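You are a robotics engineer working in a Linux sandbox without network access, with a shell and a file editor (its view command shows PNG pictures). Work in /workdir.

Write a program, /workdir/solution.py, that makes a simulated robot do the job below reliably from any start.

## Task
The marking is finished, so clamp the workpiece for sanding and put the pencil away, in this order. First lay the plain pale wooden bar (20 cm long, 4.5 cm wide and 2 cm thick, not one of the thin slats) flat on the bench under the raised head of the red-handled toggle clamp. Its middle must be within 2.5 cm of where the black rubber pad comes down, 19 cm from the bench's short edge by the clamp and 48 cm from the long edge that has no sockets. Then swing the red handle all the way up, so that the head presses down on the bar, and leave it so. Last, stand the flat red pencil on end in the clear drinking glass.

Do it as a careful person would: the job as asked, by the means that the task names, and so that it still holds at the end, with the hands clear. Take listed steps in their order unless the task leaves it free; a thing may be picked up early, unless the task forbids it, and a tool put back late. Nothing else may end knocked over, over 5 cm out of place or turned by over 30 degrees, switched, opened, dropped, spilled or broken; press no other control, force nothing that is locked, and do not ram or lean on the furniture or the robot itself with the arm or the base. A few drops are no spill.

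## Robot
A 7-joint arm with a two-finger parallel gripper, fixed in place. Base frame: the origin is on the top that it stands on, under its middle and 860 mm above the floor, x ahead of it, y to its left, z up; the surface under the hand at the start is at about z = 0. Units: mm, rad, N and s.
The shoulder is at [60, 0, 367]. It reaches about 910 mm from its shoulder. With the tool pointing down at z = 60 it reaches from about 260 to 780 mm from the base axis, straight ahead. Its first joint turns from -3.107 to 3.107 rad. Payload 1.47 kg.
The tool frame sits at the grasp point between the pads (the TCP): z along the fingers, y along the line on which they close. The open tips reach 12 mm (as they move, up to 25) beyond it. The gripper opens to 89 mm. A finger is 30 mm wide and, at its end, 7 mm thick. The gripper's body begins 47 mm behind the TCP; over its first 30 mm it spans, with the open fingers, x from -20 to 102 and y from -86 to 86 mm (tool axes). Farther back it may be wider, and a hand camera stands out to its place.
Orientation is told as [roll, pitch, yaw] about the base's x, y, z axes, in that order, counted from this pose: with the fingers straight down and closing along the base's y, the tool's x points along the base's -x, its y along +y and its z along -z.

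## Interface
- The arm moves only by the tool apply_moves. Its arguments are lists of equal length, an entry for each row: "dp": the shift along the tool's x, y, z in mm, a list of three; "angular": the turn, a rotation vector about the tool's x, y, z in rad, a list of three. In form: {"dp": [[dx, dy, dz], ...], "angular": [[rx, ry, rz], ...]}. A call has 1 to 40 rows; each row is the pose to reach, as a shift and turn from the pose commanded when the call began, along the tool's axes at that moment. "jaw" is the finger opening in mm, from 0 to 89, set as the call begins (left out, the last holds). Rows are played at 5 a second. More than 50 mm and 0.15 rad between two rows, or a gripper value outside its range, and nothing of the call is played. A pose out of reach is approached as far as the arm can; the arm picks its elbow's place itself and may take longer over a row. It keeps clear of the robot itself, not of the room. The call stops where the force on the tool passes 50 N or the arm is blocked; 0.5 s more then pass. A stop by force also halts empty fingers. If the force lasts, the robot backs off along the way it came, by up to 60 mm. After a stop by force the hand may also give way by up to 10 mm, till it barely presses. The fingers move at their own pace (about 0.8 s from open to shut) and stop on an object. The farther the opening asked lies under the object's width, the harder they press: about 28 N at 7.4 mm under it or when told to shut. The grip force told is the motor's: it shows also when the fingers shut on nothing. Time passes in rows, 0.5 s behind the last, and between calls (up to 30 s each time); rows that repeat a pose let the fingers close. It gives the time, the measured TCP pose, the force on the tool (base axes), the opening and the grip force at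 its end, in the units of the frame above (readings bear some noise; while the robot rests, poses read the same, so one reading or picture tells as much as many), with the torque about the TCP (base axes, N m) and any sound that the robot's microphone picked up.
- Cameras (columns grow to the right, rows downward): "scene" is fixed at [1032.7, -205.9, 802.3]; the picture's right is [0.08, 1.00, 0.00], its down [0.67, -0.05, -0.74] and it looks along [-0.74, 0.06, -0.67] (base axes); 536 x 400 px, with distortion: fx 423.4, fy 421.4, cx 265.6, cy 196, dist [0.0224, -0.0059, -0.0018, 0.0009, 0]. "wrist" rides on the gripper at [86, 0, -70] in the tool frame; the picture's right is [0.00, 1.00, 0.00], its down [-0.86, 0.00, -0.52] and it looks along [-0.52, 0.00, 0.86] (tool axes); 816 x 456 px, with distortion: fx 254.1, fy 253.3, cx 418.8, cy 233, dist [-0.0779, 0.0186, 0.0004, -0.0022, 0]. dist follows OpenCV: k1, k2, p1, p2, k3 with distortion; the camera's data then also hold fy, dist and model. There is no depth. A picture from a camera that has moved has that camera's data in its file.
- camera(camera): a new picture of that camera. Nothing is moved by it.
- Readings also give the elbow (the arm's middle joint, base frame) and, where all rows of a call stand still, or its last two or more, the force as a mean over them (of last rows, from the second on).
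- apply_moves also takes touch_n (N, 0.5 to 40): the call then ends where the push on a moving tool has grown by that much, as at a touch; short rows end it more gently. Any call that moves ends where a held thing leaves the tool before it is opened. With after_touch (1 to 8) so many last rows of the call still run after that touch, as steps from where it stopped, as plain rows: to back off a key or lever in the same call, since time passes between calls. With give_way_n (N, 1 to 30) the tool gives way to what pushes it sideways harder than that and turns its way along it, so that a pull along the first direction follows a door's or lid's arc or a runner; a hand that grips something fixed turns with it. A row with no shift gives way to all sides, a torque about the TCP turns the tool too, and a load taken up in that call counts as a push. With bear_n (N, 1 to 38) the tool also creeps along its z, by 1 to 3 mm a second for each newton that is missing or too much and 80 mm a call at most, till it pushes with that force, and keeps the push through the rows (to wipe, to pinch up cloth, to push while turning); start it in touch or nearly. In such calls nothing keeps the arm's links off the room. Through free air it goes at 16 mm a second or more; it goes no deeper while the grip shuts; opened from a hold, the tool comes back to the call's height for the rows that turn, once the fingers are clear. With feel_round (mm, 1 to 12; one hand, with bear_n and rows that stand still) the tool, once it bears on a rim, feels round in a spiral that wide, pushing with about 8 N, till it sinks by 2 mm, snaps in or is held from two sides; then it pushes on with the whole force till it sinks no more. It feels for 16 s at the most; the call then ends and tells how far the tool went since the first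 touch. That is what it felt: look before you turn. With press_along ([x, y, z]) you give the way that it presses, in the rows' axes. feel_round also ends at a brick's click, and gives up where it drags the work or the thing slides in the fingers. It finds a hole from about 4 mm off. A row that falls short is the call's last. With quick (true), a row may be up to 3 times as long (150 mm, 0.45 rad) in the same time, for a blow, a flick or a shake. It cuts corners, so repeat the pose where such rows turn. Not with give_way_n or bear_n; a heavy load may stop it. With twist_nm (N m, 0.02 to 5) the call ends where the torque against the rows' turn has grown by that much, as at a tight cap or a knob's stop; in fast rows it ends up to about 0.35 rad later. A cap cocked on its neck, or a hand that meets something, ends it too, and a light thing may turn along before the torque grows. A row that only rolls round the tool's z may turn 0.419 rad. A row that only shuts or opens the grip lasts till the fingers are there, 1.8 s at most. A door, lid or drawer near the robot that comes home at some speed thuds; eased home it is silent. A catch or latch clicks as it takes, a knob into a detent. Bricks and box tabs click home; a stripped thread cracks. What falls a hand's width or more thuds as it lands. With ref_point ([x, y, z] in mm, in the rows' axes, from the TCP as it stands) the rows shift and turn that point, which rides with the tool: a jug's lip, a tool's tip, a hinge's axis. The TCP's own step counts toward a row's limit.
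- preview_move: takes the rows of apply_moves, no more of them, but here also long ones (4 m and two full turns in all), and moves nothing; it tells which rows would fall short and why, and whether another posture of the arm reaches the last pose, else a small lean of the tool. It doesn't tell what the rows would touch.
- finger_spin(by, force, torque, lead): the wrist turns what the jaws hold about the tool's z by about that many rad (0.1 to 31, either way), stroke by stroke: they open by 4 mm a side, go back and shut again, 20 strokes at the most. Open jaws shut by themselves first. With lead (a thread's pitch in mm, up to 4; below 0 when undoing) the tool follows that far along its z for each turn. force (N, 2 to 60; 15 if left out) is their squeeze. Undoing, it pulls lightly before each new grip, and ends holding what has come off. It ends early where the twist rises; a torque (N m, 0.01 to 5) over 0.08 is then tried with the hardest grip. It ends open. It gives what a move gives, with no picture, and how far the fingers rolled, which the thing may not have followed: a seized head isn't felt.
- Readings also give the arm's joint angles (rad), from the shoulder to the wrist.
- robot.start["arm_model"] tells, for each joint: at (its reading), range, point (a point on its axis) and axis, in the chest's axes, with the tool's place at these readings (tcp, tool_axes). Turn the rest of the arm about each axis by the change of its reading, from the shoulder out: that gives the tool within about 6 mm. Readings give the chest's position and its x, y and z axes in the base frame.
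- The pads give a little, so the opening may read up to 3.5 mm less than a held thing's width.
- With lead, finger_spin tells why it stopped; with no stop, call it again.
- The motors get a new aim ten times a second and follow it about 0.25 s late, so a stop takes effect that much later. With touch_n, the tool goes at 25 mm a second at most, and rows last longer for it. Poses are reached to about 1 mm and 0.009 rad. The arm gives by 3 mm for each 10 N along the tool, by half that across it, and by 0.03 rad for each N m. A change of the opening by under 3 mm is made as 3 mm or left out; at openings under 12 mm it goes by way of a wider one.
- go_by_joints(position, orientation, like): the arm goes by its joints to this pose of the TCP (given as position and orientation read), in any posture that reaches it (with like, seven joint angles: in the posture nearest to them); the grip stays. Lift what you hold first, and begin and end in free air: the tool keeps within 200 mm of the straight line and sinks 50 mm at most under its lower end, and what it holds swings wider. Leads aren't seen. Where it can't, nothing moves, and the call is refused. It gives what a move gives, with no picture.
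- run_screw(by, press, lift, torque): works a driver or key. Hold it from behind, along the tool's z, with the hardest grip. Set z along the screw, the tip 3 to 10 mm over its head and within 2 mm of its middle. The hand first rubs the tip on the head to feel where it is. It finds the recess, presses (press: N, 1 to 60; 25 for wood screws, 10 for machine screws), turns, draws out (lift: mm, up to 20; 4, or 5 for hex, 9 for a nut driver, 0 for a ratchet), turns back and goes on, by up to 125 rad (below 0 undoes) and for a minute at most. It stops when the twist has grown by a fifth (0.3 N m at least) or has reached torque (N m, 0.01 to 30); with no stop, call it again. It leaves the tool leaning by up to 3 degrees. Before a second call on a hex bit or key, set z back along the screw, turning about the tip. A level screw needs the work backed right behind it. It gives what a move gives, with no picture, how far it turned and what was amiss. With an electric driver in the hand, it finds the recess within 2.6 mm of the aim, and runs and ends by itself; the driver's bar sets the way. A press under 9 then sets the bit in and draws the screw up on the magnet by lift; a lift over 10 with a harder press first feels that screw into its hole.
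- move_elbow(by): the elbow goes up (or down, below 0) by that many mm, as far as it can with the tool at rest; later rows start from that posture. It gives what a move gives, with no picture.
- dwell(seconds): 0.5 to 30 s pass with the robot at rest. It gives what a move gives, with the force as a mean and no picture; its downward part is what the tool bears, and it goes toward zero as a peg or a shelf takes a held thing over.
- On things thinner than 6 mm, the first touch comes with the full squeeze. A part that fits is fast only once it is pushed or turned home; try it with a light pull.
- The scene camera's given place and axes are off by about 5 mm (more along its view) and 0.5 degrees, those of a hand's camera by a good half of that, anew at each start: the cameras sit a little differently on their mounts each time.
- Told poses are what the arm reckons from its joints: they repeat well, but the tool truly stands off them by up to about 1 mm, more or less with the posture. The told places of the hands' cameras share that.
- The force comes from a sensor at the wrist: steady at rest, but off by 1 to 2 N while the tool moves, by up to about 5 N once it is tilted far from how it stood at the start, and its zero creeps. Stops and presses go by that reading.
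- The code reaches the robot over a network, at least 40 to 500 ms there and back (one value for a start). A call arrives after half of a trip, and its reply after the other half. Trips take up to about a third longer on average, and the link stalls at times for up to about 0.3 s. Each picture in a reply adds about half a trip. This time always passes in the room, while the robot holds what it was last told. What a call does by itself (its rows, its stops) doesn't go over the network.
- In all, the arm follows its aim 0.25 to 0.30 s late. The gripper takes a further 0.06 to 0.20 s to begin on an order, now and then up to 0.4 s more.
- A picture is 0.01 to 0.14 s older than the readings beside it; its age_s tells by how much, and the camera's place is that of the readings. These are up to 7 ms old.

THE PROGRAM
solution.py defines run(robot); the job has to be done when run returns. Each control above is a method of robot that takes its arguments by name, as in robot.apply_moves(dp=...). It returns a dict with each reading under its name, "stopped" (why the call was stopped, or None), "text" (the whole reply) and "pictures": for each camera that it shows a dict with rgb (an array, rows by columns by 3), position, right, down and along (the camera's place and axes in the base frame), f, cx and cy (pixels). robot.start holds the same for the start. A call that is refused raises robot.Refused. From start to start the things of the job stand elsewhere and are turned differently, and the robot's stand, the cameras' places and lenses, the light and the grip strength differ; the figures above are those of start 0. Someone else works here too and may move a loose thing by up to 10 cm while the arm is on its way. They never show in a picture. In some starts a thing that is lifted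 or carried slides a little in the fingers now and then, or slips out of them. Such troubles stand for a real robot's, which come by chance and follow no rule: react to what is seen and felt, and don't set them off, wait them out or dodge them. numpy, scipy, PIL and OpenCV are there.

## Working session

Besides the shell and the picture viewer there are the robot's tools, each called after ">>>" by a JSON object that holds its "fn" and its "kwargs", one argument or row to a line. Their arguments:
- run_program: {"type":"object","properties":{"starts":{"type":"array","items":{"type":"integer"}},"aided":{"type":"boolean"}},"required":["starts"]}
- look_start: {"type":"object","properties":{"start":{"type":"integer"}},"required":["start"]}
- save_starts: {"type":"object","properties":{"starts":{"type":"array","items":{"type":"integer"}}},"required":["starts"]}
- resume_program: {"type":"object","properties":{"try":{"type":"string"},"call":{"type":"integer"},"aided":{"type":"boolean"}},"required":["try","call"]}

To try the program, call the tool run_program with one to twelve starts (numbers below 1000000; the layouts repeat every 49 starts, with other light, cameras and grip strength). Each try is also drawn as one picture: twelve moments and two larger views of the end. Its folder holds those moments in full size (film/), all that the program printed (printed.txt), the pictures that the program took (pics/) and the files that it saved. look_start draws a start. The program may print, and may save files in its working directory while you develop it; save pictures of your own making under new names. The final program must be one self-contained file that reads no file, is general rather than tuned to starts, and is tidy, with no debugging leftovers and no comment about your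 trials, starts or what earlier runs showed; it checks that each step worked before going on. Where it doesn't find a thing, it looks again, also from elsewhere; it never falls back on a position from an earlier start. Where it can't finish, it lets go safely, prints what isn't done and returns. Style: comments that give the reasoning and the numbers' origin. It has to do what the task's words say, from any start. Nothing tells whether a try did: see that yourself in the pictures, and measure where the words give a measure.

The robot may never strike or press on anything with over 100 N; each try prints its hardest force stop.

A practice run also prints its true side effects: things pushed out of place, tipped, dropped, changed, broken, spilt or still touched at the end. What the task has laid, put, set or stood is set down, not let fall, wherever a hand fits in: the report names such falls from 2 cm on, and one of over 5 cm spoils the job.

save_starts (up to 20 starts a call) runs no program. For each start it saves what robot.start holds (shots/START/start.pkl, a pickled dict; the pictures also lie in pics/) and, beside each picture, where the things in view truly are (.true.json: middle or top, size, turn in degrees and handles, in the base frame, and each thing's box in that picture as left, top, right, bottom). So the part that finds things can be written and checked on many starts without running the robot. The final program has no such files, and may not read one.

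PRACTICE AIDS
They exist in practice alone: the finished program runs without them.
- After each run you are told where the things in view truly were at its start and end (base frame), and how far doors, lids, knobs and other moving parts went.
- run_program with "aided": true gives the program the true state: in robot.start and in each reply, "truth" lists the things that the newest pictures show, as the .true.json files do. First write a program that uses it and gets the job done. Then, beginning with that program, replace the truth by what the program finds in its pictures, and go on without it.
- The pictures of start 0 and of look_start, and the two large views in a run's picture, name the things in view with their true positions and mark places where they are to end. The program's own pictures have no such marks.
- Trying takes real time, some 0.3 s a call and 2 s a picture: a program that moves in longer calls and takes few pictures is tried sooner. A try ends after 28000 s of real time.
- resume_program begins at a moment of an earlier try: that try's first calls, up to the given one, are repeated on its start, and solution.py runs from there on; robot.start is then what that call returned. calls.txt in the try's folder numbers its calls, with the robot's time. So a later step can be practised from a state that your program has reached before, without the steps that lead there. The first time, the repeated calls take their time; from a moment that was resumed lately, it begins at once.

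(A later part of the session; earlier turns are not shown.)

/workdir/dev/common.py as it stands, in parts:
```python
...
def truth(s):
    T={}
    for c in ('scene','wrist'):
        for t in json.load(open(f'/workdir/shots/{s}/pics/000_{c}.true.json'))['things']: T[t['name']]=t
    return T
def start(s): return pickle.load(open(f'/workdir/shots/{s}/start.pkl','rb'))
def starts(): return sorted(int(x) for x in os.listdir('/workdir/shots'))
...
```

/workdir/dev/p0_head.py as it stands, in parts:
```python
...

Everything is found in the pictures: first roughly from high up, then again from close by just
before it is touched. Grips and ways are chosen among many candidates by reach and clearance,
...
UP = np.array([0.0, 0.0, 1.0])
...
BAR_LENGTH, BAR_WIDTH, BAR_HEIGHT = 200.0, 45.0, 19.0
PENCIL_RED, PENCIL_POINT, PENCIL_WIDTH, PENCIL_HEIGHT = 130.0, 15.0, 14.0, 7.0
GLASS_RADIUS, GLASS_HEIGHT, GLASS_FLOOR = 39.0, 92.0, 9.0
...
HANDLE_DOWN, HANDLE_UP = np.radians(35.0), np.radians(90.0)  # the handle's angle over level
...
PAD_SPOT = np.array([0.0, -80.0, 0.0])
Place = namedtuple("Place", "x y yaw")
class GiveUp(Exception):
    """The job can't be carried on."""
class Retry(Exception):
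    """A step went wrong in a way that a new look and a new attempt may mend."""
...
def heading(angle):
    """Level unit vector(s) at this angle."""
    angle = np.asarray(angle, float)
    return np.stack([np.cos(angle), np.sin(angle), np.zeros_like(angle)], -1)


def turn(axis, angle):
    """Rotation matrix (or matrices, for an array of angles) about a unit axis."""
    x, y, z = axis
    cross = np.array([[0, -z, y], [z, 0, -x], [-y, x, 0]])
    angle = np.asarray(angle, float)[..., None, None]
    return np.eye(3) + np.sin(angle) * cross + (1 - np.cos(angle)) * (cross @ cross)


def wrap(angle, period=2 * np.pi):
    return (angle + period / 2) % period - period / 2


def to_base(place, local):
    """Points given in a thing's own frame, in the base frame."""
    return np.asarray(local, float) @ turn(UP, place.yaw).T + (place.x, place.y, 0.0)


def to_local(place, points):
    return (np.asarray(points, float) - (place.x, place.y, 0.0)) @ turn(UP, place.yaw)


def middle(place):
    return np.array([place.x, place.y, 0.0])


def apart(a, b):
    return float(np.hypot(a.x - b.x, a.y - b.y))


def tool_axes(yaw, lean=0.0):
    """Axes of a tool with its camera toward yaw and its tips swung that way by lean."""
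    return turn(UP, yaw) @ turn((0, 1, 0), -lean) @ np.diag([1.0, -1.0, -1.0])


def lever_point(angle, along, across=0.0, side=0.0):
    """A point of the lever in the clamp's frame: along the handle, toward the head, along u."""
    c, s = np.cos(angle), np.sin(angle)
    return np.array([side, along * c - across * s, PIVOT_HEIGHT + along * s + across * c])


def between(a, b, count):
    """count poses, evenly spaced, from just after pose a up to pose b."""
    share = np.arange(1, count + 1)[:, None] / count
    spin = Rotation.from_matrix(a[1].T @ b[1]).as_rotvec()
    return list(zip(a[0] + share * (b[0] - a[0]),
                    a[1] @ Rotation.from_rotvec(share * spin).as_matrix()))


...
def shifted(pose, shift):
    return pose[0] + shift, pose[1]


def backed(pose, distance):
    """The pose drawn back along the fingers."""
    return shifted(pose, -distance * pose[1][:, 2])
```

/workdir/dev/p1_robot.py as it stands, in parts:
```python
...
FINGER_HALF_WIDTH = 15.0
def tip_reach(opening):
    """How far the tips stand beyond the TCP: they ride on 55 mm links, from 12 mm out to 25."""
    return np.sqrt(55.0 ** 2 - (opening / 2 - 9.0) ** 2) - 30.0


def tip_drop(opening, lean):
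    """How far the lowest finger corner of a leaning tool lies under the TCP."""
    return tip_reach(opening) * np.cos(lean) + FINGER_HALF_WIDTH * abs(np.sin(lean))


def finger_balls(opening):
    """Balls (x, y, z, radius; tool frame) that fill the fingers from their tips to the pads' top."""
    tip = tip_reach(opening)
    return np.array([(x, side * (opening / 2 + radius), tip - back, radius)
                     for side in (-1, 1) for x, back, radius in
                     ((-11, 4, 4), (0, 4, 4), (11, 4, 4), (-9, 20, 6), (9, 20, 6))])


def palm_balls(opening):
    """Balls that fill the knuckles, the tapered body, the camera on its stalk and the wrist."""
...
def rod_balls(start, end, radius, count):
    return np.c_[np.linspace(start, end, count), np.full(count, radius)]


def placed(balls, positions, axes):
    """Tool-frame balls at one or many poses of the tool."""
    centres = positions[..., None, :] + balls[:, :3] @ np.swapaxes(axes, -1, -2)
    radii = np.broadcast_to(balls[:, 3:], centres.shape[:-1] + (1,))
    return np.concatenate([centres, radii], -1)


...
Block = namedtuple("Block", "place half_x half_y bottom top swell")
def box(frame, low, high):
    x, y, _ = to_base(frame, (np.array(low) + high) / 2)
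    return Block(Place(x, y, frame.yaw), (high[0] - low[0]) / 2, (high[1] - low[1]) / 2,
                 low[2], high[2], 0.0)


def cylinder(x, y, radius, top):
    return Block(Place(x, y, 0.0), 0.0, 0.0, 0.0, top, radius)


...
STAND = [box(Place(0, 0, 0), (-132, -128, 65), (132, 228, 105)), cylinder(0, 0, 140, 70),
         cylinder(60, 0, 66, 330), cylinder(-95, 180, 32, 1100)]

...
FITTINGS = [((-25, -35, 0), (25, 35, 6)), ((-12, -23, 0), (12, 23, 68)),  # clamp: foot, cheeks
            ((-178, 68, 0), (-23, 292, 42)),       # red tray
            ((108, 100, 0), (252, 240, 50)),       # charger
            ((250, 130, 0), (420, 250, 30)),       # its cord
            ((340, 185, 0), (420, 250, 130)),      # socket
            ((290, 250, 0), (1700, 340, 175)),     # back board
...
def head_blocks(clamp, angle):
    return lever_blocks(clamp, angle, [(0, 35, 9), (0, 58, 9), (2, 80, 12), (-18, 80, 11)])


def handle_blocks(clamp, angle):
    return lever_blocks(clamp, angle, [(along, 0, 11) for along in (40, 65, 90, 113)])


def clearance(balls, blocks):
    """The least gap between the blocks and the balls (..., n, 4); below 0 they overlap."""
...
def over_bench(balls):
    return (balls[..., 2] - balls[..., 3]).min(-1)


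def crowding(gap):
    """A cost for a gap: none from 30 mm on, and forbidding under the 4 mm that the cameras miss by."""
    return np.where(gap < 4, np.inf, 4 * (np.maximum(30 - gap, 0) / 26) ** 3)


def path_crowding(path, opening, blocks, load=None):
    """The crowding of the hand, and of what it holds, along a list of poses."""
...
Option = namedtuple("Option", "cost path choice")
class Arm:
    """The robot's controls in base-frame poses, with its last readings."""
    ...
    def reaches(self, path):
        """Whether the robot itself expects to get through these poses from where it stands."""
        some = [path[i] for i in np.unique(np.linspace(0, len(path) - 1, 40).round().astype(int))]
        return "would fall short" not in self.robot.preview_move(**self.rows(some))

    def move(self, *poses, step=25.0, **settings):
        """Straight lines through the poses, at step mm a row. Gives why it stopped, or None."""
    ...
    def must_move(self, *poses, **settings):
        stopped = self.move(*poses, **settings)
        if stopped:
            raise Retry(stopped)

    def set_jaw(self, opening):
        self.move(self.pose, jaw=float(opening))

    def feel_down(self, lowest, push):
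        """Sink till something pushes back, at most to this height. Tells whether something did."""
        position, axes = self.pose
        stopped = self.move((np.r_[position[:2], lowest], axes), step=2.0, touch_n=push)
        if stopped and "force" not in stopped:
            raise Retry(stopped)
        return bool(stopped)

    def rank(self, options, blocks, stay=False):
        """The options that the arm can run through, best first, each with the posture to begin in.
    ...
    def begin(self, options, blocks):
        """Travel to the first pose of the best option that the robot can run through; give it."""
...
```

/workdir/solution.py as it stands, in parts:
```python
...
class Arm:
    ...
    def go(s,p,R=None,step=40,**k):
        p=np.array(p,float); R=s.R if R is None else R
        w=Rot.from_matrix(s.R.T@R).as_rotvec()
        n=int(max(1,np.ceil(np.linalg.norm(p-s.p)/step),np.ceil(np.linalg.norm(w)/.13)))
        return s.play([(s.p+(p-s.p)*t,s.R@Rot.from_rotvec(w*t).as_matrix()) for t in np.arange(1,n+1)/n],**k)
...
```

```bash
cd /workdir/dev; sed -i 's/cylinder(60, 0, 66, 330)/cylinder(60, 0, 50, 330)/' p1_robot.py; cat > p3_job.py <<'E'
# ------------------------------------------------------------------------------------- the job

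# Openings leave about 10 mm a side: three times what the hand camera's place may be off by.
BAR_OPENING, PENCIL_OPENING, HANDLE_OPENING = 66.0, 34.0, 50.0
BAR_TOLERANCE = 12.0  # half of the 25 mm that the task allows
CAMERA_IN_TOOL = np.array([86.0, 0.0, -70.0])
FINDERS = {"bar": find_bar, "pencil": find_pencil, "glass": find_glass}

# A grip on a lying thing: the tool's yaw over the thing's, how far from its middle the finger's
# lowest part is (toward the camera's side), and the tool's lean.
Grip = namedtuple("Grip", "flip offset lean")


def grip_pose(place, grip, opening, height):
    """The pose for a grip, with the lowest finger corner at this height."""
    yaw = place.yaw + grip.flip
    axes = tool_axes(yaw, grip.lean)
    lowest = axes @ (-FINGER_HALF_WIDTH * np.sign(grip.lean), 0, tip_reach(opening))
    return middle(place) + grip.offset * heading(yaw) + height * UP - lowest, axes


def approach_path(place, grip, opening):
    """Down to a grip from 110 mm up, where the camera has the whole thing in view."""
    return [grip_pose(place, grip, opening, height) for height in (110, 75, 40, 20, 0)]


def in_tool(pose, points):
    return (points - pose[0]) @ pose[1]


def bar_balls(place, pose):
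    """Tool-frame balls that fill the bar, which lies at place when the tool is at pose."""
    radius = BAR_HEIGHT / 2
    x, y = BAR_LENGTH / 2 - radius, BAR_WIDTH / 2 - radius
    ends = [in_tool(pose, to_base(place, [(-x, side, radius), (x, side, radius)])) for side in (-y, y)]
    return np.concatenate([rod_balls(start, end, radius, 11) for start, end in ends])


def pencil_balls(end, direction):
    """Tool-frame balls that fill a held pencil; its point may be at the free end."""
    return rod_balls(end - PENCIL_RED * direction, end + (PENCIL_POINT - 5) * direction, 5.0, 10)


def pencil_as_gripped(grip):
    """The free end of the pencil's red part and its direction, in the tool's frame."""
    pose = grip_pose(Place(0.0, 0.0, -grip.flip), grip, PENCIL_WIDTH, 1.0)
    return in_tool(pose, np.array([PENCIL_RED / 2, 0, PENCIL_HEIGHT / 2])), pose[1][0]


class Job:
    def __init__(self, robot):
        self.robot = robot
        self.arm = Arm(robot)
        self.clamp = None
        self.handle = HANDLE_DOWN
        self.places = dict.fromkeys(FINDERS)
        self.felt = []          # blocks for things that a finger met though no picture told of them
        self.in_hand = None     # the held pencil's free end and direction, in the tool's frame
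        self.pencil_stands = False
        self.surveys = 0

    # ---- what is known

    def blocks(self, *without):
        """All that the arm has to keep clear of, but for the named things."""
        if self.clamp is None:
            # Till the bench is known, stay above the tallest tool on it (220 mm).
            return STAND + [box(Place(0, 0, 0), (-2000, -2000, 0), (2000, 2000, 230))]
        bar, pencil, glass = (self.places[name] for name in ("bar", "pencil", "glass"))
        things = {"head": head_blocks(self.clamp, self.handle),
                  "handle": handle_blocks(self.clamp, self.handle)}
        if bar:
            things["bar"] = [Block(bar, BAR_LENGTH / 2, BAR_WIDTH / 2, 0.0, BAR_HEIGHT, 0.0)]
        if pencil:
            things["pencil"] = [Block(pencil, PENCIL_RED / 2 + 5, PENCIL_WIDTH / 2, 0.0, PENCIL_HEIGHT, 0.0)]
        if glass:
            top = GLASS_FLOOR + PENCIL_RED + PENCIL_POINT if self.pencil_stands else GLASS_HEIGHT
            things["glass"] = [cylinder(glass.x, glass.y, GLASS_RADIUS + 1, top)]
        loose = [block for name, some in things.items() if name not in without for block in some]
        return STAND + [box(self.clamp, *corners) for corners in FITTINGS] + self.felt + loose

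    def bar_in_place(self):
        bar = self.places["bar"]
        return bool(bar) and np.linalg.norm(to_local(self.clamp, middle(bar)) - PAD_SPOT) < BAR_TOLERANCE

    def clamp_is_shut(self):
        # The lever snaps home from about 12 degrees short of its stop, so it can't rest nearer.
        return self.handle > HANDLE_UP - np.radians(7)

    def undone(self):
        done = {"laying the bar under the clamp": self.clamp is not None and self.bar_in_place(),
                "shutting the clamp": self.clamp_is_shut(),
                "standing the pencil in the glass": self.pencil_stands}
        return [name for name, is_done in done.items() if not is_done]

    # ---- looking

    def look(self, camera="wrist"):
        return View(self.robot.camera(camera=camera)["pictures"][camera], camera, self.arm)

    def track(self, name, views):
        """Look for a thing round its last place; someone may have moved it by 10 cm."""
        last = self.places[name]
        place = last and FINDERS[name](views, last, 130.0)
        if place:
            # Both ends are alike to a finder: keep the sense that the plans were made for.
            self.places[name] = place._replace(yaw=last.yaw + wrap(place.yaw - last.yaw, np.pi))
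        return bool(place)

    def survey(self):
        """Pictures of all the bench in reach, from high up; each round looks from other places."""
        swing, radius = [(0.0, 400), (0.35, 470), (-0.35, 340)][self.surveys % 3]
        self.surveys += 1
        bearings = swing + np.array([-1.0, 0.0, 1.0])
        if self.arm.pose[0][1] > 0:
            bearings = bearings[::-1]
        views = []
        for bearing in bearings:
            # With the tool leaning by 30 degrees, the hand camera looks straight down.
            position = self.arm.model.shoulder * (1, 1, 0) + radius * heading(bearing) + 380 * UP
            pose = (position, tool_axes(bearing, np.radians(30)))
            try:
                self.arm.begin([Option(0.0, [pose], None)], self.blocks())
            except Retry:
                continue
            views.append(self.look())
            if bearing == bearings[0]:
                views.append(self.look("scene"))
        views.append(self.look("scene"))
        self.clamp = self.clamp or find_clamp(views)
        if self.clamp:
            centre = Place(*to_base(self.clamp, (330, -180, 0))[:2], self.clamp.yaw)
            for name, finder in FINDERS.items():
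                if not (name == "pencil" and (self.in_hand or self.pencil_stands)):
                    self.places[name] = finder(views, centre, 540.0)
        return views

    def look_down_on(self, point, height, unlike=None):
        """A picture from about straight above a point; with unlike, at another yaw than that."""
        blocks, options = self.blocks(), []
        outward = heading(np.arctan2(*(point - self.arm.model.shoulder)[1::-1]))
        for yaw, lean, out, higher in itertools.product(np.arange(12) * np.pi / 6, (15, 30), (0, 70), (0, 60)):
            axes = tool_axes(yaw, np.radians(lean))
            eye = point * (1, 1, 0) + out * outward + (height + higher) * UP
            path = [(eye - axes @ CAMERA_IN_TOOL, axes)]
            cost = out / 70 + higher / 60 + path_crowding(path, self.arm.opening, blocks, self.arm.load)
            if unlike is not None:
                cost += 1.5 * max(0.0, np.cos(yaw - unlike) + 0.3)
            options.append(Option(cost, path, yaw))
        yaw = self.arm.begin(options, blocks).choice
        return self.look(), yaw

    def locate(self, name):
        """Make sure of a thing's place from close by; search the bench if it isn't there."""
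        for searches_left in (2, 1, 0):
            if self.places[name]:
                view, _ = self.look_down_on(middle(self.places[name]), 330)
                if self.track(name, [view]):
                    return
            if searches_left:
                self.survey()
        self.places[name] = None
        raise Retry(f"the {name} isn't seen")

    def check_glass(self):
        """The glass is the one loose thing that is tall enough to be knocked over in passing."""
        self.track("glass", [self.look("scene"), self.look()])

    def inspect_clamp(self):
        """See how the lever stands and where the bar lies."""
        view, _ = self.look_down_on(to_base(self.clamp, (0, -30, 0)), 320)
        angle = handle_angle([view], self.clamp)
        if angle is None:
            raise Retry("the clamp's lever isn't seen")
        self.handle = angle
        if not self.track("bar", [view]):
            self.locate("bar")

    def find_things(self):
        """Find the clamp, and measure it from two sides so that the camera's offset evens out."""
        self.arm.set_jaw(89)
        self.survey()
        if self.clamp is None:
            raise Retry("the clamp isn't seen")
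        try:
            first, yaw = self.look_down_on(middle(self.clamp), 300)
            second, _ = self.look_down_on(middle(self.clamp), 300, unlike=yaw)
            self.clamp = fit_clamp([first, second], self.clamp)
        except Retry:
            self.clamp = None
            raise
        if self.clamp is None:
            raise Retry("what looked like the clamp is none")

    # ---- handling

    def back_off(self, *without):
        """Draw the hand up or back into free air, whichever way is clearer."""
        pose, blocks = self.arm.pose, self.blocks(*without)
        inward = -heading(np.arctan2(*(pose[0] - self.arm.model.shoulder)[1::-1]))
        ways = []
        for direction in (UP, -pose[1][:, 2], UP - pose[1][:, 2], UP + 0.4 * inward, UP - 0.4 * inward):
            path = between(pose, shifted(pose, 110 * direction / np.linalg.norm(direction)), 8)
            hand = np.r_[palm_balls(self.arm.opening), finger_balls(self.arm.opening)]
            gaps = clearance(placed(hand, *map(np.array, zip(*path))), blocks)
            ways.append((float(np.minimum(gaps, 25).sum()) + 10 * direction[2] / np.linalg.norm(direction), path))
        for _, path in sorted(ways, key=lambda way: -way[0]):
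            if path[-1][0][2] > pose[0][2] and self.arm.reaches(path):
                self.arm.move(path[-1], step=15.0)
                return

    def pick(self, name, options, opening, width):
        """Grip a lying thing by the best of the options, looking again on the way down."""
        planned = self.places[name]
        self.arm.set_jaw(opening)
        option = self.arm.begin(options, self.blocks())
        grip = option.choice[0]
        # The second look is from just above the thing, so that a late shove is still noticed.
        for height in (110, 45):
            self.arm.must_move(grip_pose(self.places[name], grip, opening, height), step=15.0)
            view = self.look()
            if not self.track(name, [view]):
                raise Retry(f"the {name} isn't where it was")
            place = self.places[name]
            if apart(place, planned) > 12 or abs(place.yaw - planned.yaw) > 0.12:
                raise Retry(f"the {name} has been moved")
        self.arm.must_move(grip_pose(place, grip, opening, 28), step=10.0)
        # Feel for the bench, or for a slat that lies close beside the thing.
        contact = grip_pose(place, grip, opening, 0)[0][2]
        self.arm.feel_down(contact - 3, 3.0)
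        landed = self.arm.pose[0][2] - contact
        if landed > {"bar": 9.0, "pencil": 3.0}[name]:
            x, y, _ = grip_pose(place, grip._replace(lean=0.0), opening, 0)[0]
            self.felt.append(Block(Place(x, y, place.yaw), 5.0, opening / 2 + 7, 0.0, landed, 0.0))
            raise Retry(f"a finger met something beside the {name}")
        # The tips come forward as they shut; leave them 1 mm of air on top of that.
        rise = tip_drop(width, grip.lean) - tip_drop(opening, grip.lean) + 1.0
        self.arm.move(shifted(self.arm.pose, rise * UP))
        self.arm.set_jaw(0)
        if abs(self.arm.opening - width) > 4:
            self.arm.set_jaw(opening)
            raise Retry(f"the fingers didn't close on the {name}")
        return option

    def holds(self, width):
        return abs(self.arm.opening - width) < 5

    def put_down(self):
        """Set what the hand holds on whatever is under it, and let go."""
        if self.arm.load is not None and self.arm.opening > 4:
            lowest = over_bench(placed(self.arm.load, *self.arm.pose))
            try:
                self.arm.feel_down(self.arm.pose[0][2] - lowest - 10, 4.0)
            except Retry:
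                pass
        self.arm.set_jaw(min(89.0, max(self.arm.opening + 20, PENCIL_OPENING)))
        self.arm.load = self.in_hand = None

    # ---- the bar

    def carry_path(self, start, grip, route, height):
        """Poses that carry the bar level from start along a route of places."""
        path, last = [grip_pose(start, grip, BAR_WIDTH, 1 + height)], start
        for place in route:
            count = int(max(apart(last, place) / 35, abs(place.yaw - last.yaw) / 0.25)) + 1
            path += [grip_pose(Place(*p), grip, BAR_WIDTH, 1 + height)
                     for p in np.linspace(last, place, count + 1)[1:]]
            last = place
        return path

    def bar_routes(self, start, goal):
        """Ways for the bar's middle. The raised head hangs over the goal, so all come in level:
        from the front, from a corner or lengthwise. Some go round by a detour."""
        entries = [to_base(self.clamp, (u, v, 0)) for u, v in
                   ((0, -135), (50, -120), (-50, -120), (125, -85), (-125, -85))]
        for entry in entries:
            last = [Place(entry[0], entry[1], goal.yaw), goal]
            yield last
            halfway = (middle(start) + entry) / 2
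            for way in heading(self.clamp.yaw + np.arange(4) * np.pi / 2):
                x, y, _ = halfway + 130 * way
                yield [Place(x, y, (start.yaw + goal.yaw) / 2)] + last

    def bar_options(self):
        """Grips and ways for the bar. It is held near one end, as the head comes down on its middle."""
        bar, options = self.places["bar"], []
        blocks, firm = self.blocks("bar"), self.blocks("bar", "pencil")
        x, y, _ = to_base(self.clamp, PAD_SPOT)
        crosswise = wrap(self.clamp.yaw - bar.yaw, np.pi)
        for flip, (offset, lean), half_turns in itertools.product(
                (0.0, np.pi), ((60, 0), (72, 0), (45, -12), (60, -12), (-80, 42)), (0, 1, -1)):
            grip = Grip(flip, offset, np.radians(lean))
            goal = Place(x, y, bar.yaw + crosswise + half_turns * np.pi)
            down = approach_path(bar, grip, BAR_OPENING)
            load = bar_balls(bar, grip_pose(bar, grip, BAR_WIDTH, 1))
            laid = grip_pose(goal, grip, BAR_WIDTH, 1)
            # A finger may land on the pencil, which only makes the grip shallower.
            cost = (path_crowding(down, BAR_OPENING, firm) + min(path_crowding(down, BAR_OPENING, blocks), 2.0)
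                    + path_crowding([laid, backed(laid, 40)], BAR_OPENING, firm)
                    + abs(lean) / 50 + abs(offset) / 100 + 0.5 * abs(goal.yaw - bar.yaw))
            if not np.isfinite(cost):
                continue
            # Low is safe: should the bar slip, it hardly falls. Over the glass is the last resort.
            ways = []
            for height, dislike in ((18, 0.0), (30, 0.3), (125, 4.0)):
                if ways and min(way.cost for way in ways) < cost + dislike + 0.8:
                    break
                for route in self.bar_routes(bar, goal):
                    path = self.carry_path(bar, grip, route[:-1], height)
                    path += self.carry_path(route[-2], grip, route[-1:], min(height, 30))[height <= 30:]
                    length = sum(apart(a, b) for a, b in zip([bar] + route, route))
                    crowded = path_crowding(path[1:], BAR_WIDTH, blocks, load)
                    ways.append(Option(cost + dislike + length / 400 + crowded, down + path + [laid],
                                       (grip, path)))
            options += sorted(ways, key=lambda way: way.cost)[:6]
        return options

    def lay_bar(self):
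        self.locate("bar")
        self.check_glass()
        if self.bar_in_place():
            return
        planned = self.places["bar"]
        grip, path = self.pick("bar", self.bar_options(), BAR_OPENING, BAR_WIDTH).choice
        gripped, expected = self.arm.pose, grip_pose(planned, grip, BAR_WIDTH, 1)
        self.arm.load = bar_balls(self.places["bar"], gripped)
        higher = (gripped[0][2] - expected[0][2]) * UP
        path = [shifted(pose, higher) for pose in path]
        try:
            self.arm.must_move((np.r_[gripped[0][:2], path[0][0][2]], gripped[1]), step=6.0)
            # Anything that the bar brushes ends the move.
            self.arm.must_move(*path[1:], step=20.0, touch_n=8.0)
            if not self.holds(BAR_WIDTH):
                raise Retry("the bar has slipped")
        finally:
            x, y, _ = placed(self.arm.load, *self.arm.pose)[:, :3].mean(0)
            self.places["bar"] = Place(x, y, np.arctan2(*self.arm.pose[1][1::-1, 0]))
            self.put_down()
        self.back_off("bar")
        self.inspect_clamp()

    # ---- the clamp

    def swing_options(self, start, end):
        """Grips on the red handle, each with its arc round the pivot.

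        The closing line keeps its place on the handle (rolled round it by `roll`). The hand may
        turn about that line as the handle rises, since the pads let it."""
        frame = turn(UP, self.clamp.yaw)
        blocks = self.blocks("head", "handle")
        angles = np.linspace(start, end, int(abs(end - start) / 0.06) + 2)
        options = []
        for radius, roll, steep, lag, flip in itertools.product(
                (100, 80), np.radians((0, -20, 20, -38, 38)), np.radians((-15, 10, 35, 55)),
                np.radians((0, 20, 40, 55)), (1, -1)):
            path = []
            for angle in angles:
                # steep: how far the fingers point down along the handle instead of square to it
                pitch = steep + lag * (angle - HANDLE_DOWN) / (HANDLE_UP - HANDLE_DOWN)
                axes = frame @ turn((1, 0, 0), angle) @ turn((0, 1, 0), roll) @ turn((1, 0, 0), -pitch) \
                    @ tool_axes(flip * np.pi / 2)
                # The handle lies 8 mm beyond the TCP, which is 17 mm in from the tips.
                path.append((to_base(self.clamp, lever_point(angle, radius)) - 8 * axes[:, 2], axes))
            way_in, way_out = [backed(path[0], d) for d in (80, 40)], [backed(path[-1], d) for d in (40, 80)]
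            cost = (abs(roll) + 0.8 * lag + 0.4 * abs(steep) + (100 - radius) / 60
                    + path_crowding(way_in + path[::3] + way_out, HANDLE_OPENING, blocks)
                    + path_crowding(way_in + path[:1], HANDLE_OPENING, head_blocks(self.clamp, start))
                    + path_crowding(path[-1:] + way_out, HANDLE_OPENING, head_blocks(self.clamp, end)))
            # The palm must stay off the handle's end, too.
            palm = placed(palm_balls(18.0)[5:][2::5], *path[-1])
            cost += crowding(clearance(palm, handle_blocks(self.clamp, end)) + 15)
            options.append(Option(cost, way_in + path[::3] + path[-1:] + way_out, path))
        return options

    def swing_handle(self, end):
        options = self.swing_options(self.handle, end)
        self.arm.set_jaw(HANDLE_OPENING)
        # Ranking takes a limited number of options, and the cheapest may all be out of reach.
        reachable = [o for i in range(3) for o, _ in self.arm.rank(options[i::3], self.blocks("head", "handle"))]
        wanted = {id(o.path) for o in sorted(reachable, key=lambda o: o.cost)[:20]}
        arc = self.arm.begin([o for o in options if id(o.path) in wanted], self.blocks()).choice
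        try:
            self.arm.must_move(backed(arc[0], 40), step=15.0)
            self.arm.must_move(arc[0], step=5.0, touch_n=6.0)
            self.arm.set_jaw(0)
            if not 10 < self.arm.opening < 30:
                raise Retry("the fingers didn't close on the handle")
            self.arm.move(*arc[1:])
            self.handle = end
        finally:
            self.arm.set_jaw(HANDLE_OPENING)
            self.arm.move(backed(self.arm.pose, 80), step=15.0)
        self.inspect_clamp()

    def shut_clamp(self):
        self.swing_handle(HANDLE_UP)

    def open_clamp(self):
        self.swing_handle(HANDLE_DOWN)

    # ---- the pencil

    def standing_pose(self, in_hand, yaw, height, lean=np.radians(12)):
        """The pose that has the red part's free end at this height in the glass, hand toward yaw.

        The pencil leans away from the hand, and its foot is 6 mm off the middle that way. It then
        ends about 8 mm short of the rim, and only tips gently onto it when it is let go."""
        end, direction = in_hand
        axes = tool_axes(yaw, np.arctan2(direction[2], direction[0]) + lean - np.pi / 2)
        return middle(self.places["glass"]) - 6 * heading(yaw) + height * UP - axes @ end, axes

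    def standing_options(self, in_hand):
        glass, options = self.places["glass"], []
        rim = [cylinder(*(middle(glass) + GLASS_RADIUS * way)[:2], 1.0, GLASS_HEIGHT)
               for way in heading(np.arange(16) * np.pi / 8)]
        blocks = self.blocks("glass", "pencil") + rim
        for yaw in np.arange(24) * np.pi / 12:
            path = [self.standing_pose(in_hand, yaw, height) for height in (135, 95, 55, GLASS_FLOOR)]
            path += [backed(path[-1], 35), backed(path[-1], 70)]
            options.append(Option(path_crowding(path, PENCIL_OPENING, blocks), path, yaw))
        return options

    def pencil_options(self):
        """Grips near either end with a leaning tool, so that it needn't lie level over the glass."""
        pencil, blocks, options = self.places["pencil"], self.blocks("pencil"), []
        for lean in np.radians((15, 25, 35, 45)):
            standing = self.arm.rank(self.standing_options(pencil_as_gripped(Grip(0.0, -48.0, lean))), blocks)
            for flip, offset in itertools.product((0.0, np.pi), (-48.0, -38.0)):
                grip = Grip(flip, offset, lean)
                path = approach_path(pencil, grip, PENCIL_OPENING)
                cost = (path_crowding(path, PENCIL_OPENING, blocks) + 2 * abs(lean - np.radians(28))
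                        + (offset + 48) / 10 + (standing[0][0].cost if standing else np.inf))
                options.append(Option(cost, path, (grip,)))
        return options

    def check_pencil_in_hand(self, view):
        """It may have slid or turned between the pads."""
        seen = pencil_in_hand(view, *self.in_hand) if self.holds(PENCIL_WIDTH) else None
        if seen is None:
            raise Retry("the pencil isn't in the hand as it should be")
        self.in_hand = seen
        self.arm.load = pencil_balls(*seen)

    def take_pencil(self):
        self.locate("glass")
        self.locate("pencil")
        grip, = self.pick("pencil", self.pencil_options(), PENCIL_OPENING, PENCIL_WIDTH).choice
        self.in_hand = pencil_as_gripped(grip)
        self.arm.load = pencil_balls(*self.in_hand)
        self.arm.must_move(shifted(self.arm.pose, 20 * UP), step=5.0)
        self.check_pencil_in_hand(self.look())
        self.arm.must_move(shifted(self.arm.pose, 90 * UP), step=15.0)
        self.places["pencil"] = None

    def stand_pencil(self):
        planned = self.places["glass"]
        if planned is None:
            return self.locate("glass")
        yaw = self.arm.begin(self.standing_options(self.in_hand), self.blocks()).choice
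        # Aim, look, and aim again till the free end hangs over the glass's mouth.
        for _ in range(4):
            view = self.look()
            self.check_pencil_in_hand(view)
            if not self.track("glass", [view]):
                return self.locate("glass")
            if apart(self.places["glass"], planned) > 25:
                return None
            aim = self.standing_pose(self.in_hand, yaw, 125)
            miss = np.linalg.norm((aim[0] - self.arm.pose[0])[:2])
            self.arm.must_move(aim, step=10.0)
            if miss < 4:
                break
        # Slowly, and only as far as the first touch: on the floor, or on the rim if the aim is off.
        lowest = self.standing_pose(self.in_hand, yaw, GLASS_FLOOR - 10)[0][2]
        self.arm.feel_down(lowest, 3.0)
        if self.arm.pose[0][2] - lowest > 50:
            self.arm.must_move(aim, step=10.0)
            raise Retry("the pencil met something above the glass's floor")
        self.arm.set_jaw(PENCIL_OPENING)
        self.arm.load = self.in_hand = None
        self.arm.move(backed(self.arm.pose, 70), step=8.0)
        self.pencil_stands = True
        self.inspect_glass()

    def inspect_glass(self):
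        views = [self.look()]
        views.append(self.look_down_on(middle(self.places["glass"]), 400)[0])
        self.track("glass", views)
        self.pencil_stands = pencil_in_glass(views, self.places["glass"])

    # ---- the order of things

    def next_step(self):
        if self.clamp is None:
            return self.find_things
        if not self.bar_in_place():
            return self.open_clamp if self.handle > HANDLE_DOWN + np.radians(10) else self.lay_bar
        if not self.clamp_is_shut():
            return self.shut_clamp
        if not self.pencil_stands:
            return self.stand_pencil if self.in_hand else self.take_pencil
        return None

    def recover(self):
        """After a mishap: note what has left the hand, and get into free air."""
        if self.in_hand and not self.holds(PENCIL_WIDTH):
            self.arm.load = self.in_hand = None
            self.arm.set_jaw(PENCIL_OPENING)
        if self.clamp and self.arm.pose[0][2] < 130:
            self.back_off("bar", "pencil")

    def work(self):
        attempts = {}
        while (step := self.next_step()):
            attempts[step] = attempts.get(step, 0) + 1
            if attempts[step] > 8:
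                raise GiveUp(f"{step.__name__} didn't succeed in 8 attempts")
            try:
                step()
            except (Retry, self.robot.Refused) as trouble:
                print(f"{step.__name__}: {trouble}")
                self.recover()


def run(robot):
    job = Job(robot)
    try:
        job.work()
    except GiveUp as trouble:
        print(f"Giving up: {trouble}")
        if job.arm.load is not None:
            job.put_down()
            job.back_off()
    print("Not done: " + ", ".join(job.undone()) if job.undone() else "The job is done.")
E
cat > p2_truth.py <<'E'
TR={}
NM=dict(bar='burnt-ended scribe strip',pencil='carpenter pencil',glass='tumbler',cl='toggle clamp lever')
class View:
    def __init__(s,pic,camera,arm): s.pose=arm.pose
def _pl(n):
    t=TR.get(NM[n]); return t and Place(t['centre'][0],t['centre'][1],np.radians(t['yaw']))
def find_bar(v,a,r): return _pl('bar')
def find_pencil(v,a,r): return _pl('pencil')
def find_glass(v,a,r): return _pl('glass')
def find_clamp(v):
    c=TR[NM['cl']]; return Place(c['pivot'][0],c['pivot'][1],np.arctan2(c['axis'][1],c['axis'][0]))
def fit_clamp(v,g): return find_clamp(v)
def handle_angle(v,c): return HANDLE_DOWN+np.radians(TR[NM['cl']]['now'])
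def pencil_in_hand(v,e,d): return e,d
def pencil_in_glass(v,g):
    t=TR[NM['pencil']]; print(t); return t['centre'][2]>40
E
cat > p9_log.py <<'E'


import pickle as _pk, time as _tm, sys as _sys
_run=run
TR=globals().get('TR',{})
class _Spy:
    def __init__(s,r):
        s._r=r; s.start=r.start; s.Refused=r.Refused; s.n=0; s.k=0; s.last=r.start; s.peak=0
        for t in r.start.get('truth',[]) or []: TR[t['name']]=t
        _pk.dump({k:v for k,v in r.start.items() if k!='pictures'},open('start.pkl','wb'))
    def __getattr__(s,n):
        f=getattr(s._r,n)
        def g(**k):
            s.k+=1
            st=[];fr=_sys._getframe(1)
            while fr:
                if fr.f_code.co_filename==g.__code__.co_filename: st.append(fr.f_code.co_name)
                fr=fr.f_back
            st='/'.join(x for x in st[::-1] if x not in('run','work','must_move','move','<module>'))
            try: o=f(**k)
            except s.Refused as e: print(f'  #{s.k} {st} {n} REFUSED {e}'); raise
            for t in o.get('truth',[]) or []: TR[t['name']]=t
            if n=='camera':
                p=dict(o['pictures'][k['camera']]); p['rgb']=cv2.imencode('.png',np.ascontiguousarray(p['rgb']))[1]
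                _pk.dump(dict(pic=p,camera=k['camera'],reading={a:b for a,b in s.last.items() if a not in('pictures','truth','arm_model')},truth=dict(TR),seen=[t['name'] for t in o.get('truth',[]) or []],stack=st,call=s.k),open(f'v{s.n:03d}.pkl','wb')); print(f'  #{s.k} {st} PIC v{s.n:03d} {k["camera"]}'); s.n+=1
            elif n=='preview_move':
                if 'would fall short' in o: print(f'  #{s.k} {st} PREVIEW',o['text'])
            else:
                s.last=o
                print(f'  #{s.k} {st} {n[:5]} t={o["t"]} p={o["position"]} F={o["contact_force"]} w={o["gripper_width"]} q={np.round(o["joint angles"],1).tolist()}',('like '+str(np.round(k['like'],1).tolist())) if 'like' in k and np.abs(np.array(k['like'])-o['joint angles']).max()>.2 else '',(o['stopped'] or '')[:70],*[l for l in o['text'].split('\n') if 'sound' in l or 'hear' in l])
            return o
        return g
def run(robot):
    import io,contextlib
    t=_tm.process_time(); buf=io.StringIO()
    try:
        with contextlib.redirect_stdout(buf): _run(_Spy(robot))
    finally:
        open('log.txt','w').write(buf.getvalue())
        print('\n'.join(l[:200] for l in buf.getvalue().split('\n') if l and (not l.startswith('  ') or 'REFUSED' in l or 'PREVIEW' in l))[-900:]); print('cpu',round(_tm.process_time()-t))
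E
cat > build.sh <<'E'
#!/bin/bash
# build.sh truth | log | final
cd /workdir/dev
case $1 in
truth) cat p0_head.py p1_robot.py p2_truth.py p3_job.py p9_log.py;;
log) cat p0_head.py p1_robot.py p2_see.py p3_job.py p9_log.py;;
final) cat p0_head.py p1_robot.py p2_see.py p3_job.py;;
esac > ../solution.py
E
chmod +x build.sh; ./build.sh truth
cat > t_plan.py <<'E'
import time,sys
exec(''.join(open('/workdir/dev/'+f).read() for f in('p0_head.py','p1_robot.py','p2_truth.py','p3_job.py')))
from common import start,truth,starts
class R: pass
for s in [int(x) for x in sys.argv[1:]] or starts():
    r=R(); r.start=start(s); TR.clear(); TR.update(truth(s)); j=Job(r); j.clamp=find_clamp(0)
    for n in j.places: j.places[n]=_pl(n)
    t=time.time(); rk=j.arm.rank(j.bar_options(),j.blocks()); out=f'{s} bar {len(rk)} '
    if rk: o=rk[0][0]; g=o.choice[0]; out+=f'{o.cost:.1f} ({g.flip:.0f},{g.offset},{np.degrees(g.lean):.0f}) z{o.choice[1][0][0][2]:.0f} n{len(o.path)} {time.time()-t:.1f}s'
    j.places['bar']=Place(*to_base(j.clamp,PAD_SPOT)[:2],j.clamp.yaw)
    t=time.time(); op=j.swing_options(HANDLE_DOWN,HANDLE_UP); ch=list(itertools.product((100,80),(0,-20,20,-38,38),(-15,10,35,55),(0,20,40,55),(1,-1)))
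    op=[o._replace(choice=c) for o,c in zip(op,ch)]; rk=sorted([o for i in range(3) for o,_ in j.arm.rank(op[i::3],j.blocks('head','handle'))],key=lambda o:o.cost)
    out+=f' | lever {len(rk)} '+(f'{rk[0].cost:.1f} {rk[0].choice} {time.time()-t:.1f}s' if rk else '')
    j.handle=HANDLE_UP; t=time.time(); rk=j.arm.rank(j.pencil_options(),j.blocks()); out+=f' | pen {len(rk)} '
    if rk: o=rk[0][0]; g=o.choice[0]; out+=f'{o.cost:.1f} ({g.flip:.0f},{g.offset},{np.degrees(g.lean):.0f}) {time.time()-t:.1f}s'
    print(out,flush=True)
E
python3 t_plan.py
```

```text
0 bar 30 1.9 (0,72,0) z42 n14 2.9s | lever 160 1.1 (100, 38, 10, 0, -1) 1.5s | pen 16 1.4 (0,-48.0,45) 0.5s
1 bar 57 1.6 (0,72,0) z42 n14 3.7s | lever 87 0.5 (100, 0, 10, 0, 1) 1.5s | pen 8 1.2 (3,-48.0,45) 0.6s
2 bar 29 4.1 (3,72,0) z42 n24 2.7s | lever 36 1.6 (100, 38, 10, 20, 1) 1.4s | pen 12 1.5 (3,-48.0,35) 0.5s
3 bar 114 2.2 (3,72,0) z42 n23 5.0s | lever 241 0.5 (100, 0, 35, 0, 1) 1.6s | pen 16 1.3 (0,-48.0,35) 0.5s
4 bar 46 2.2 (3,72,0) z42 n21 1.9s | lever 131 0.8 (100, 0, 35, 0, -1) 1.5s | pen 16 1.6 (3,-48.0,35) 0.5s
5 bar 103 1.7 (0,72,0) z42 n14 4.5s | lever 206 1.0 (100, 0, 55, 20, 1) 1.6s | pen 16 1.8 (3,-48.0,35) 0.5s
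6 bar 50 2.2 (0,72,0) z42 n16 3.3s | lever 39 1.5 (100, 38, 10, 20, -1) 1.4s | pen 16 1.2 (3,-48.0,35) 0.5s
7 bar 99 1.6 (0,72,0) z42 n15 4.0s | lever 129 0.4 (100, 0, 10, 0, 1) 1.5s | pen 14 1.7 (3,-48.0,35) 0.5s
8 bar 60 2.2 (3,72,0) z54 n19 2.5s | lever 174 0.8 (100, 0, 35, 0, -1) 1.5s | pen 14 1.6 (3,-48.0,45) 0.5s
9 bar 54 1.7 (3,72,0) z42 n17 1.8s | lever 173 0.9 (100, 0, 35, 0, -1) 1.5s | pen 16 1.5 (0,-48.0,35) 0.5s
10 bar 66 2.0 (0,72,0) z42 n14 2.9s | lever 161 1.1 (100, 38, 10, 0, -1) 1.5s | pen 14 1.7 (0,-48.0,45) 0.5s
11 bar 96 1.9 (3,72,0) z42 n16 3.5s | lever 135 0.5 (100, 0, 10, 0, 1) 1.5s | pen 14 1.5 (3,-48.0,45) 0.5s
12 bar 84 2.7 (0,72,0) z42 n21 4.0s | lever 158 1.2 (100, 0, 55, 40, 1) 1.6s | pen 16 1.8 (0,-48.0,45) 0.5s
13 bar 50 2.1 (0,72,0) z42 n17 3.4s | lever 53 1.0 (100, 38, 10, 0, 1) 1.5s | pen 16 1.3 (0,-48.0,35) 0.5s
14 bar 0  | lever 161 1.1 (100, -38, 10, 0, -1) 1.5s | pen 16 1.6 (0,-48.0,35) 0.5s
15 bar 26 1.8 (0,72,0) z42 n14 3.0s | lever 38 1.1 (100, 38, 10, 0, 1) 1.4s | pen 12 1.2 (3,-48.0,45) 0.5s
16 bar 42 1.5 (0,72,0) z42 n13 3.0s | lever 87 0.8 (100, 0, 10, 0, 1) 1.4s | pen 8 2.3 (3,-48.0,35) 0.5s
17 bar 45 2.1 (0,72,0) z42 n16 3.0s | lever 39 1.2 (100, 38, 10, 0, 1) 1.4s | pen 16 1.4 (3,-48.0,35) 0.5s
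18 bar 30 1.7 (0,72,0) z42 n12 1.3s | lever 158 1.1 (100, 0, 55, 40, 1) 1.5s | pen 13 1.7 (0,-48.0,35) 0.5s
19 bar 31 3.4 (3,72,0) z42 n22 1.9s | lever 53 1.0 (100, 38, 10, 0, 1) 1.3s | pen 10 1.8 (3,-48.0,25) 0.5s
20 bar 30 2.7 (3,-80,42) z46 n12 1.3s | lever 158 1.1 (100, 0, 55, 40, 1) 1.5s | pen 16 1.3 (0,-48.0,45) 0.5s
21 bar 79 1.8 (0,72,0) z42 n16 3.4s | lever 98 0.5 (100, 0, 10, 0, 1) 1.4s | pen 12 1.7 (3,-48.0,35) 0.5s
22 bar 96 1.9 (0,72,0) z54 n14 5.1s | lever 200 1.0 (100, 0, 55, 20, 1) 1.5s | pen 16 1.4 (3,-48.0,45) 0.5s
23 bar 30 3.2 (0,72,0) z54 n20 1.7s | lever 160 1.2 (100, 38, 10, 0, -1) 1.5s | pen 8 2.2 (3,-48.0,45) 0.5s
24 bar 53 1.7 (0,72,0) z42 n13 2.8s | lever 195 0.9 (100, 0, 55, 20, 1) 1.6s | pen 8 1.9 (0,-48.0,45) 0.5s
25 bar 30 1.4 (0,72,0) z42 n13 3.2s | lever 57 0.8 (100, 0, -15, 20, 1) 1.5s | pen 10 1.3 (0,-48.0,35) 0.5s
26 bar 28 2.0 (0,72,0) z42 n17 2.8s | lever 156 1.1 (100, 38, 10, 0, -1) 1.5s | pen 16 1.6 (3,-48.0,45) 0.5s
27 bar 75 3.2 (0,72,0) z42 n18 1.7s | lever 101 1.1 (100, 0, 55, 40, 1) 1.5s | pen 11 1.6 (0,-48.0,45) 0.5s
28 bar 32 1.9 (0,72,0) z42 n13 1.1s | lever 177 1.2 (100, 0, 55, 40, 1) 1.6s | pen 10 2.1 (0,-48.0,45) 0.5s
29 bar 53 1.3 (0,72,0) z42 n13 4.0s | lever 57 0.8 (100, 0, -15, 20, 1) 1.5s | pen 13 1.3 (3,-48.0,35) 0.5s
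30 bar 72 2.1 (3,72,0) z42 n19 2.3s | lever 236 0.6 (100, 0, 35, 0, -1) 1.6s | pen 13 1.5 (0,-48.0,45) 0.5s
31 bar 105 1.9 (0,72,0) z42 n17 4.5s | lever 195 1.1 (100, 0, 55, 20, 1) 1.6s | pen 8 2.2 (3,-48.0,45) 0.5s
32 bar 109 1.7 (3,72,0) z42 n17 3.2s | lever 146 0.4 (100, 0, 10, 0, 1) 1.5s | pen 9 1.2 (3,-48.0,35) 0.5s
33 bar 30 1.6 (0,72,0) z42 n11 3.1s | lever 39 1.3 (100, 38, 10, 0, 1) 1.4s | pen 8 1.6 (0,-48.0,45) 0.5s
34 bar 54 1.9 (3,72,0) z42 n16 1.7s | lever 194 0.9 (100, 0, 35, 0, -1) 1.6s | pen 14 1.6 (0,-48.0,45) 0.5s
35 bar 35 3.9 (3,72,0) z42 n22 2.1s | lever 40 1.5 (100, 38, 10, 20, -1) 1.4s | pen 10 1.4 (0,-48.0,45) 0.5s
```

```bash
cd /workdir/dev; python3 - <<'E'
import re
s=open('p3_job.py').read()
a=s.index('    def bar_routes('); b=s.index('    def lay_bar(')
s=s[:a]+'''    def bar_options(self, grips, spots, entries):
        """Grips on the bar, each with its best ways to lie crosswise at one of the spots.

        Spots, and the entries from which they are come to, are (u, v) in the clamp's frame."""
        bar, options = self.places["bar"], []
        blocks, firm = self.blocks("bar"), self.blocks("bar", "pencil")
        crosswise = bar.yaw + wrap(self.clamp.yaw - bar.yaw, np.pi)
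        for flip, (offset, lean), spot, half_turns in itertools.product((0.0, np.pi), grips, spots, (0, 1, -1)):
            grip = Grip(flip, offset, np.radians(lean))
            goal = Place(*to_base(self.clamp, (*spot, 0))[:2], crosswise + half_turns * np.pi)
            down = approach_path(bar, grip, BAR_OPENING)
            load = bar_balls(bar, grip_pose(bar, grip, BAR_WIDTH, 1))
            laid = grip_pose(goal, grip, BAR_WIDTH, 1)
            # A finger may land on the pencil, which only makes the grip shallower.
            cost = (path_crowding(down, BAR_OPENING, firm) + min(path_crowding(down, BAR_OPENING, blocks), 2.0)
                    + path_crowding([laid, backed(laid, 40)], BAR_OPENING, firm)
                    + path_crowding([laid], BAR_WIDTH, blocks, load)
                    + abs(lean) / 25 + abs(offset) / 25 + 0.5 * abs(goal.yaw - bar.yaw))
            if not np.isfinite(cost):
                continue
            routes = []
            for u, v in entries:
                entry = Place(*to_base(self.clamp, (spot[0] + u, spot[1] + v, 0))[:2], goal.yaw)
                halfway = (np.array(bar) + entry) / 2
                detours = halfway + 130 * heading(self.clamp.yaw + np.arange(4) * np.pi / 2)
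                routes += [[entry]] + [[Place(*detour), entry] for detour in detours]
            # Low is safe: should the bar slip, it hardly falls. Over the glass is the last resort.
            ways = []
            for height, dislike in ((18, 0.0), (30, 0.3), (125, 4.0)):
                if ways and min(way.cost for way in ways) < cost + dislike + 0.8:
                    break
                for route in routes:
                    path = carry_path(bar, grip, route, height) + carry_path(route[-1], grip, [goal], min(height, 30))
                    length = sum(apart(a, b) for a, b in zip([bar] + route, route + [goal]))
                    crowded = path_crowding(path[1:], BAR_WIDTH, blocks, load)
                    ways.append(Option(cost + dislike + length / 400 + crowded, down + path + [laid], (grip, path)))
            options += sorted(ways, key=lambda way: way.cost)[:6]
        return options

    def plan_bar(self):
        """Straight to the clamp if that can be done; else out into the open first, to grip anew."""
        # The head comes down on the bar's middle, so the hand takes it near an end. And the raised
        # head hangs over the spot, so the bar comes in level: from the front, a corner or lengthwise.
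        options = self.bar_options(((60, 0), (72, 0), (48, -12), (60, -12), (-80, 42)), [PAD_SPOT[:2]],
                                   ((0, -55), (50, -40), (-50, -40), (125, -5), (-125, -5)))
        if self.arm.rank(options, self.blocks()):
            return options
        here = to_local(self.clamp, middle(self.places["bar"]))[:2]
        spots = [spot for spot in ((170, -100), (200, -200), (300, -120), (60, -250), (320, -300))
                 if np.linalg.norm(here - spot) > 60]
        return self.bar_options(itertools.product((0, -35, 35, -70, 70), (0, 20)), spots, [(0, 0)])

'''+s[b:]
a=s.index('    def carry_path('); b=s.index('    def bar_options(')
s=s[:a]+s[b:]
s=s.replace('''def in_tool(''','''def carry_path(start, grip, route, height):
    """Poses that carry the bar level, this high over the bench, along a route of places."""
    places = [start]
    for place in route:
        count = int(max(apart(places[-1], place) / 35, abs(place.yaw - places[-1].yaw) / 0.25)) + 1
        places += [Place(*p) for p in np.linspace(places[-1], place, count + 1)[1:]]
    return [grip_pose(place, grip, BAR_WIDTH, 1 + height) for place in places]


def in_tool(''',1)
s=s.replace('self.pick("bar", self.bar_options(),','self.pick("bar", self.plan_bar(),')
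a=s.index("            # The palm must stay off"); b=s.index("            options.append(Option(cost, way_in")
s=s[:a]+s[b:]
a=s.index("        options = self.swing_options(self.handle, end)"); b=s.index("        try:\n            self.arm.must_move(backed(arc[0], 40)")
s=s[:a]+'''        self.arm.set_jaw(HANDLE_OPENING)
        arc = self.arm.begin(self.swing_options(self.handle, end), self.blocks()).choice
'''+s[b:]
s=s.replace("cost = (abs(roll) + 0.8 * lag","cost = (1.5 * abs(roll) + 0.8 * lag").replace("2 * abs(lean - np.radians(28))","3 * abs(lean - np.radians(28))")
open('p3_job.py','w').write(s)
s=open('p1_robot.py').read().replace('[:150]','[:400]'); open('p1_robot.py','w').write(s)
s=open('t_plan.py').read().replace('j.bar_options()','j.plan_bar()').replace("sorted([o for i in range(3) for o,_ in j.arm.rank(op[i::3],j.blocks('head','handle'))],key=lambda o:o.cost)","[o for o,_ in j.arm.rank(op,j.blocks())]"); open('t_plan.py','w').write(s)
E
python3 t_plan.py 0 2 14 20 35; ./build.sh truth
```

```text
0 bar 30 4.1 (0,72,0) z42 n15 3.2s | lever 160 1.2 (100, 0, 55, 40, 1) 1.4s | pen 16 1.6 (0,-48.0,35) 0.5s
2 bar 29 6.3 (3,72,0) z42 n25 2.9s | lever 36 1.9 (100, 38, 10, 20, 1) 1.3s | pen 12 1.6 (3,-48.0,35) 0.5s
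14 bar 45 8.1 (0,-35,0) z42 n14 2.7s | lever 161 1.2 (100, 0, 55, 40, 1) 1.4s | pen 16 1.7 (0,-48.0,35) 0.5s
20 bar 30 5.2 (0,72,0) z42 n13 1.6s | lever 158 1.1 (100, 0, 55, 40, 1) 1.4s | pen 16 1.5 (0,-48.0,35) 0.5s
35 bar 35 6.1 (3,72,0) z42 n23 2.7s | lever 40 1.9 (100, 38, 10, 20, -1) 1.3s | pen 10 1.6 (0,-48.0,35) 0.5s
```

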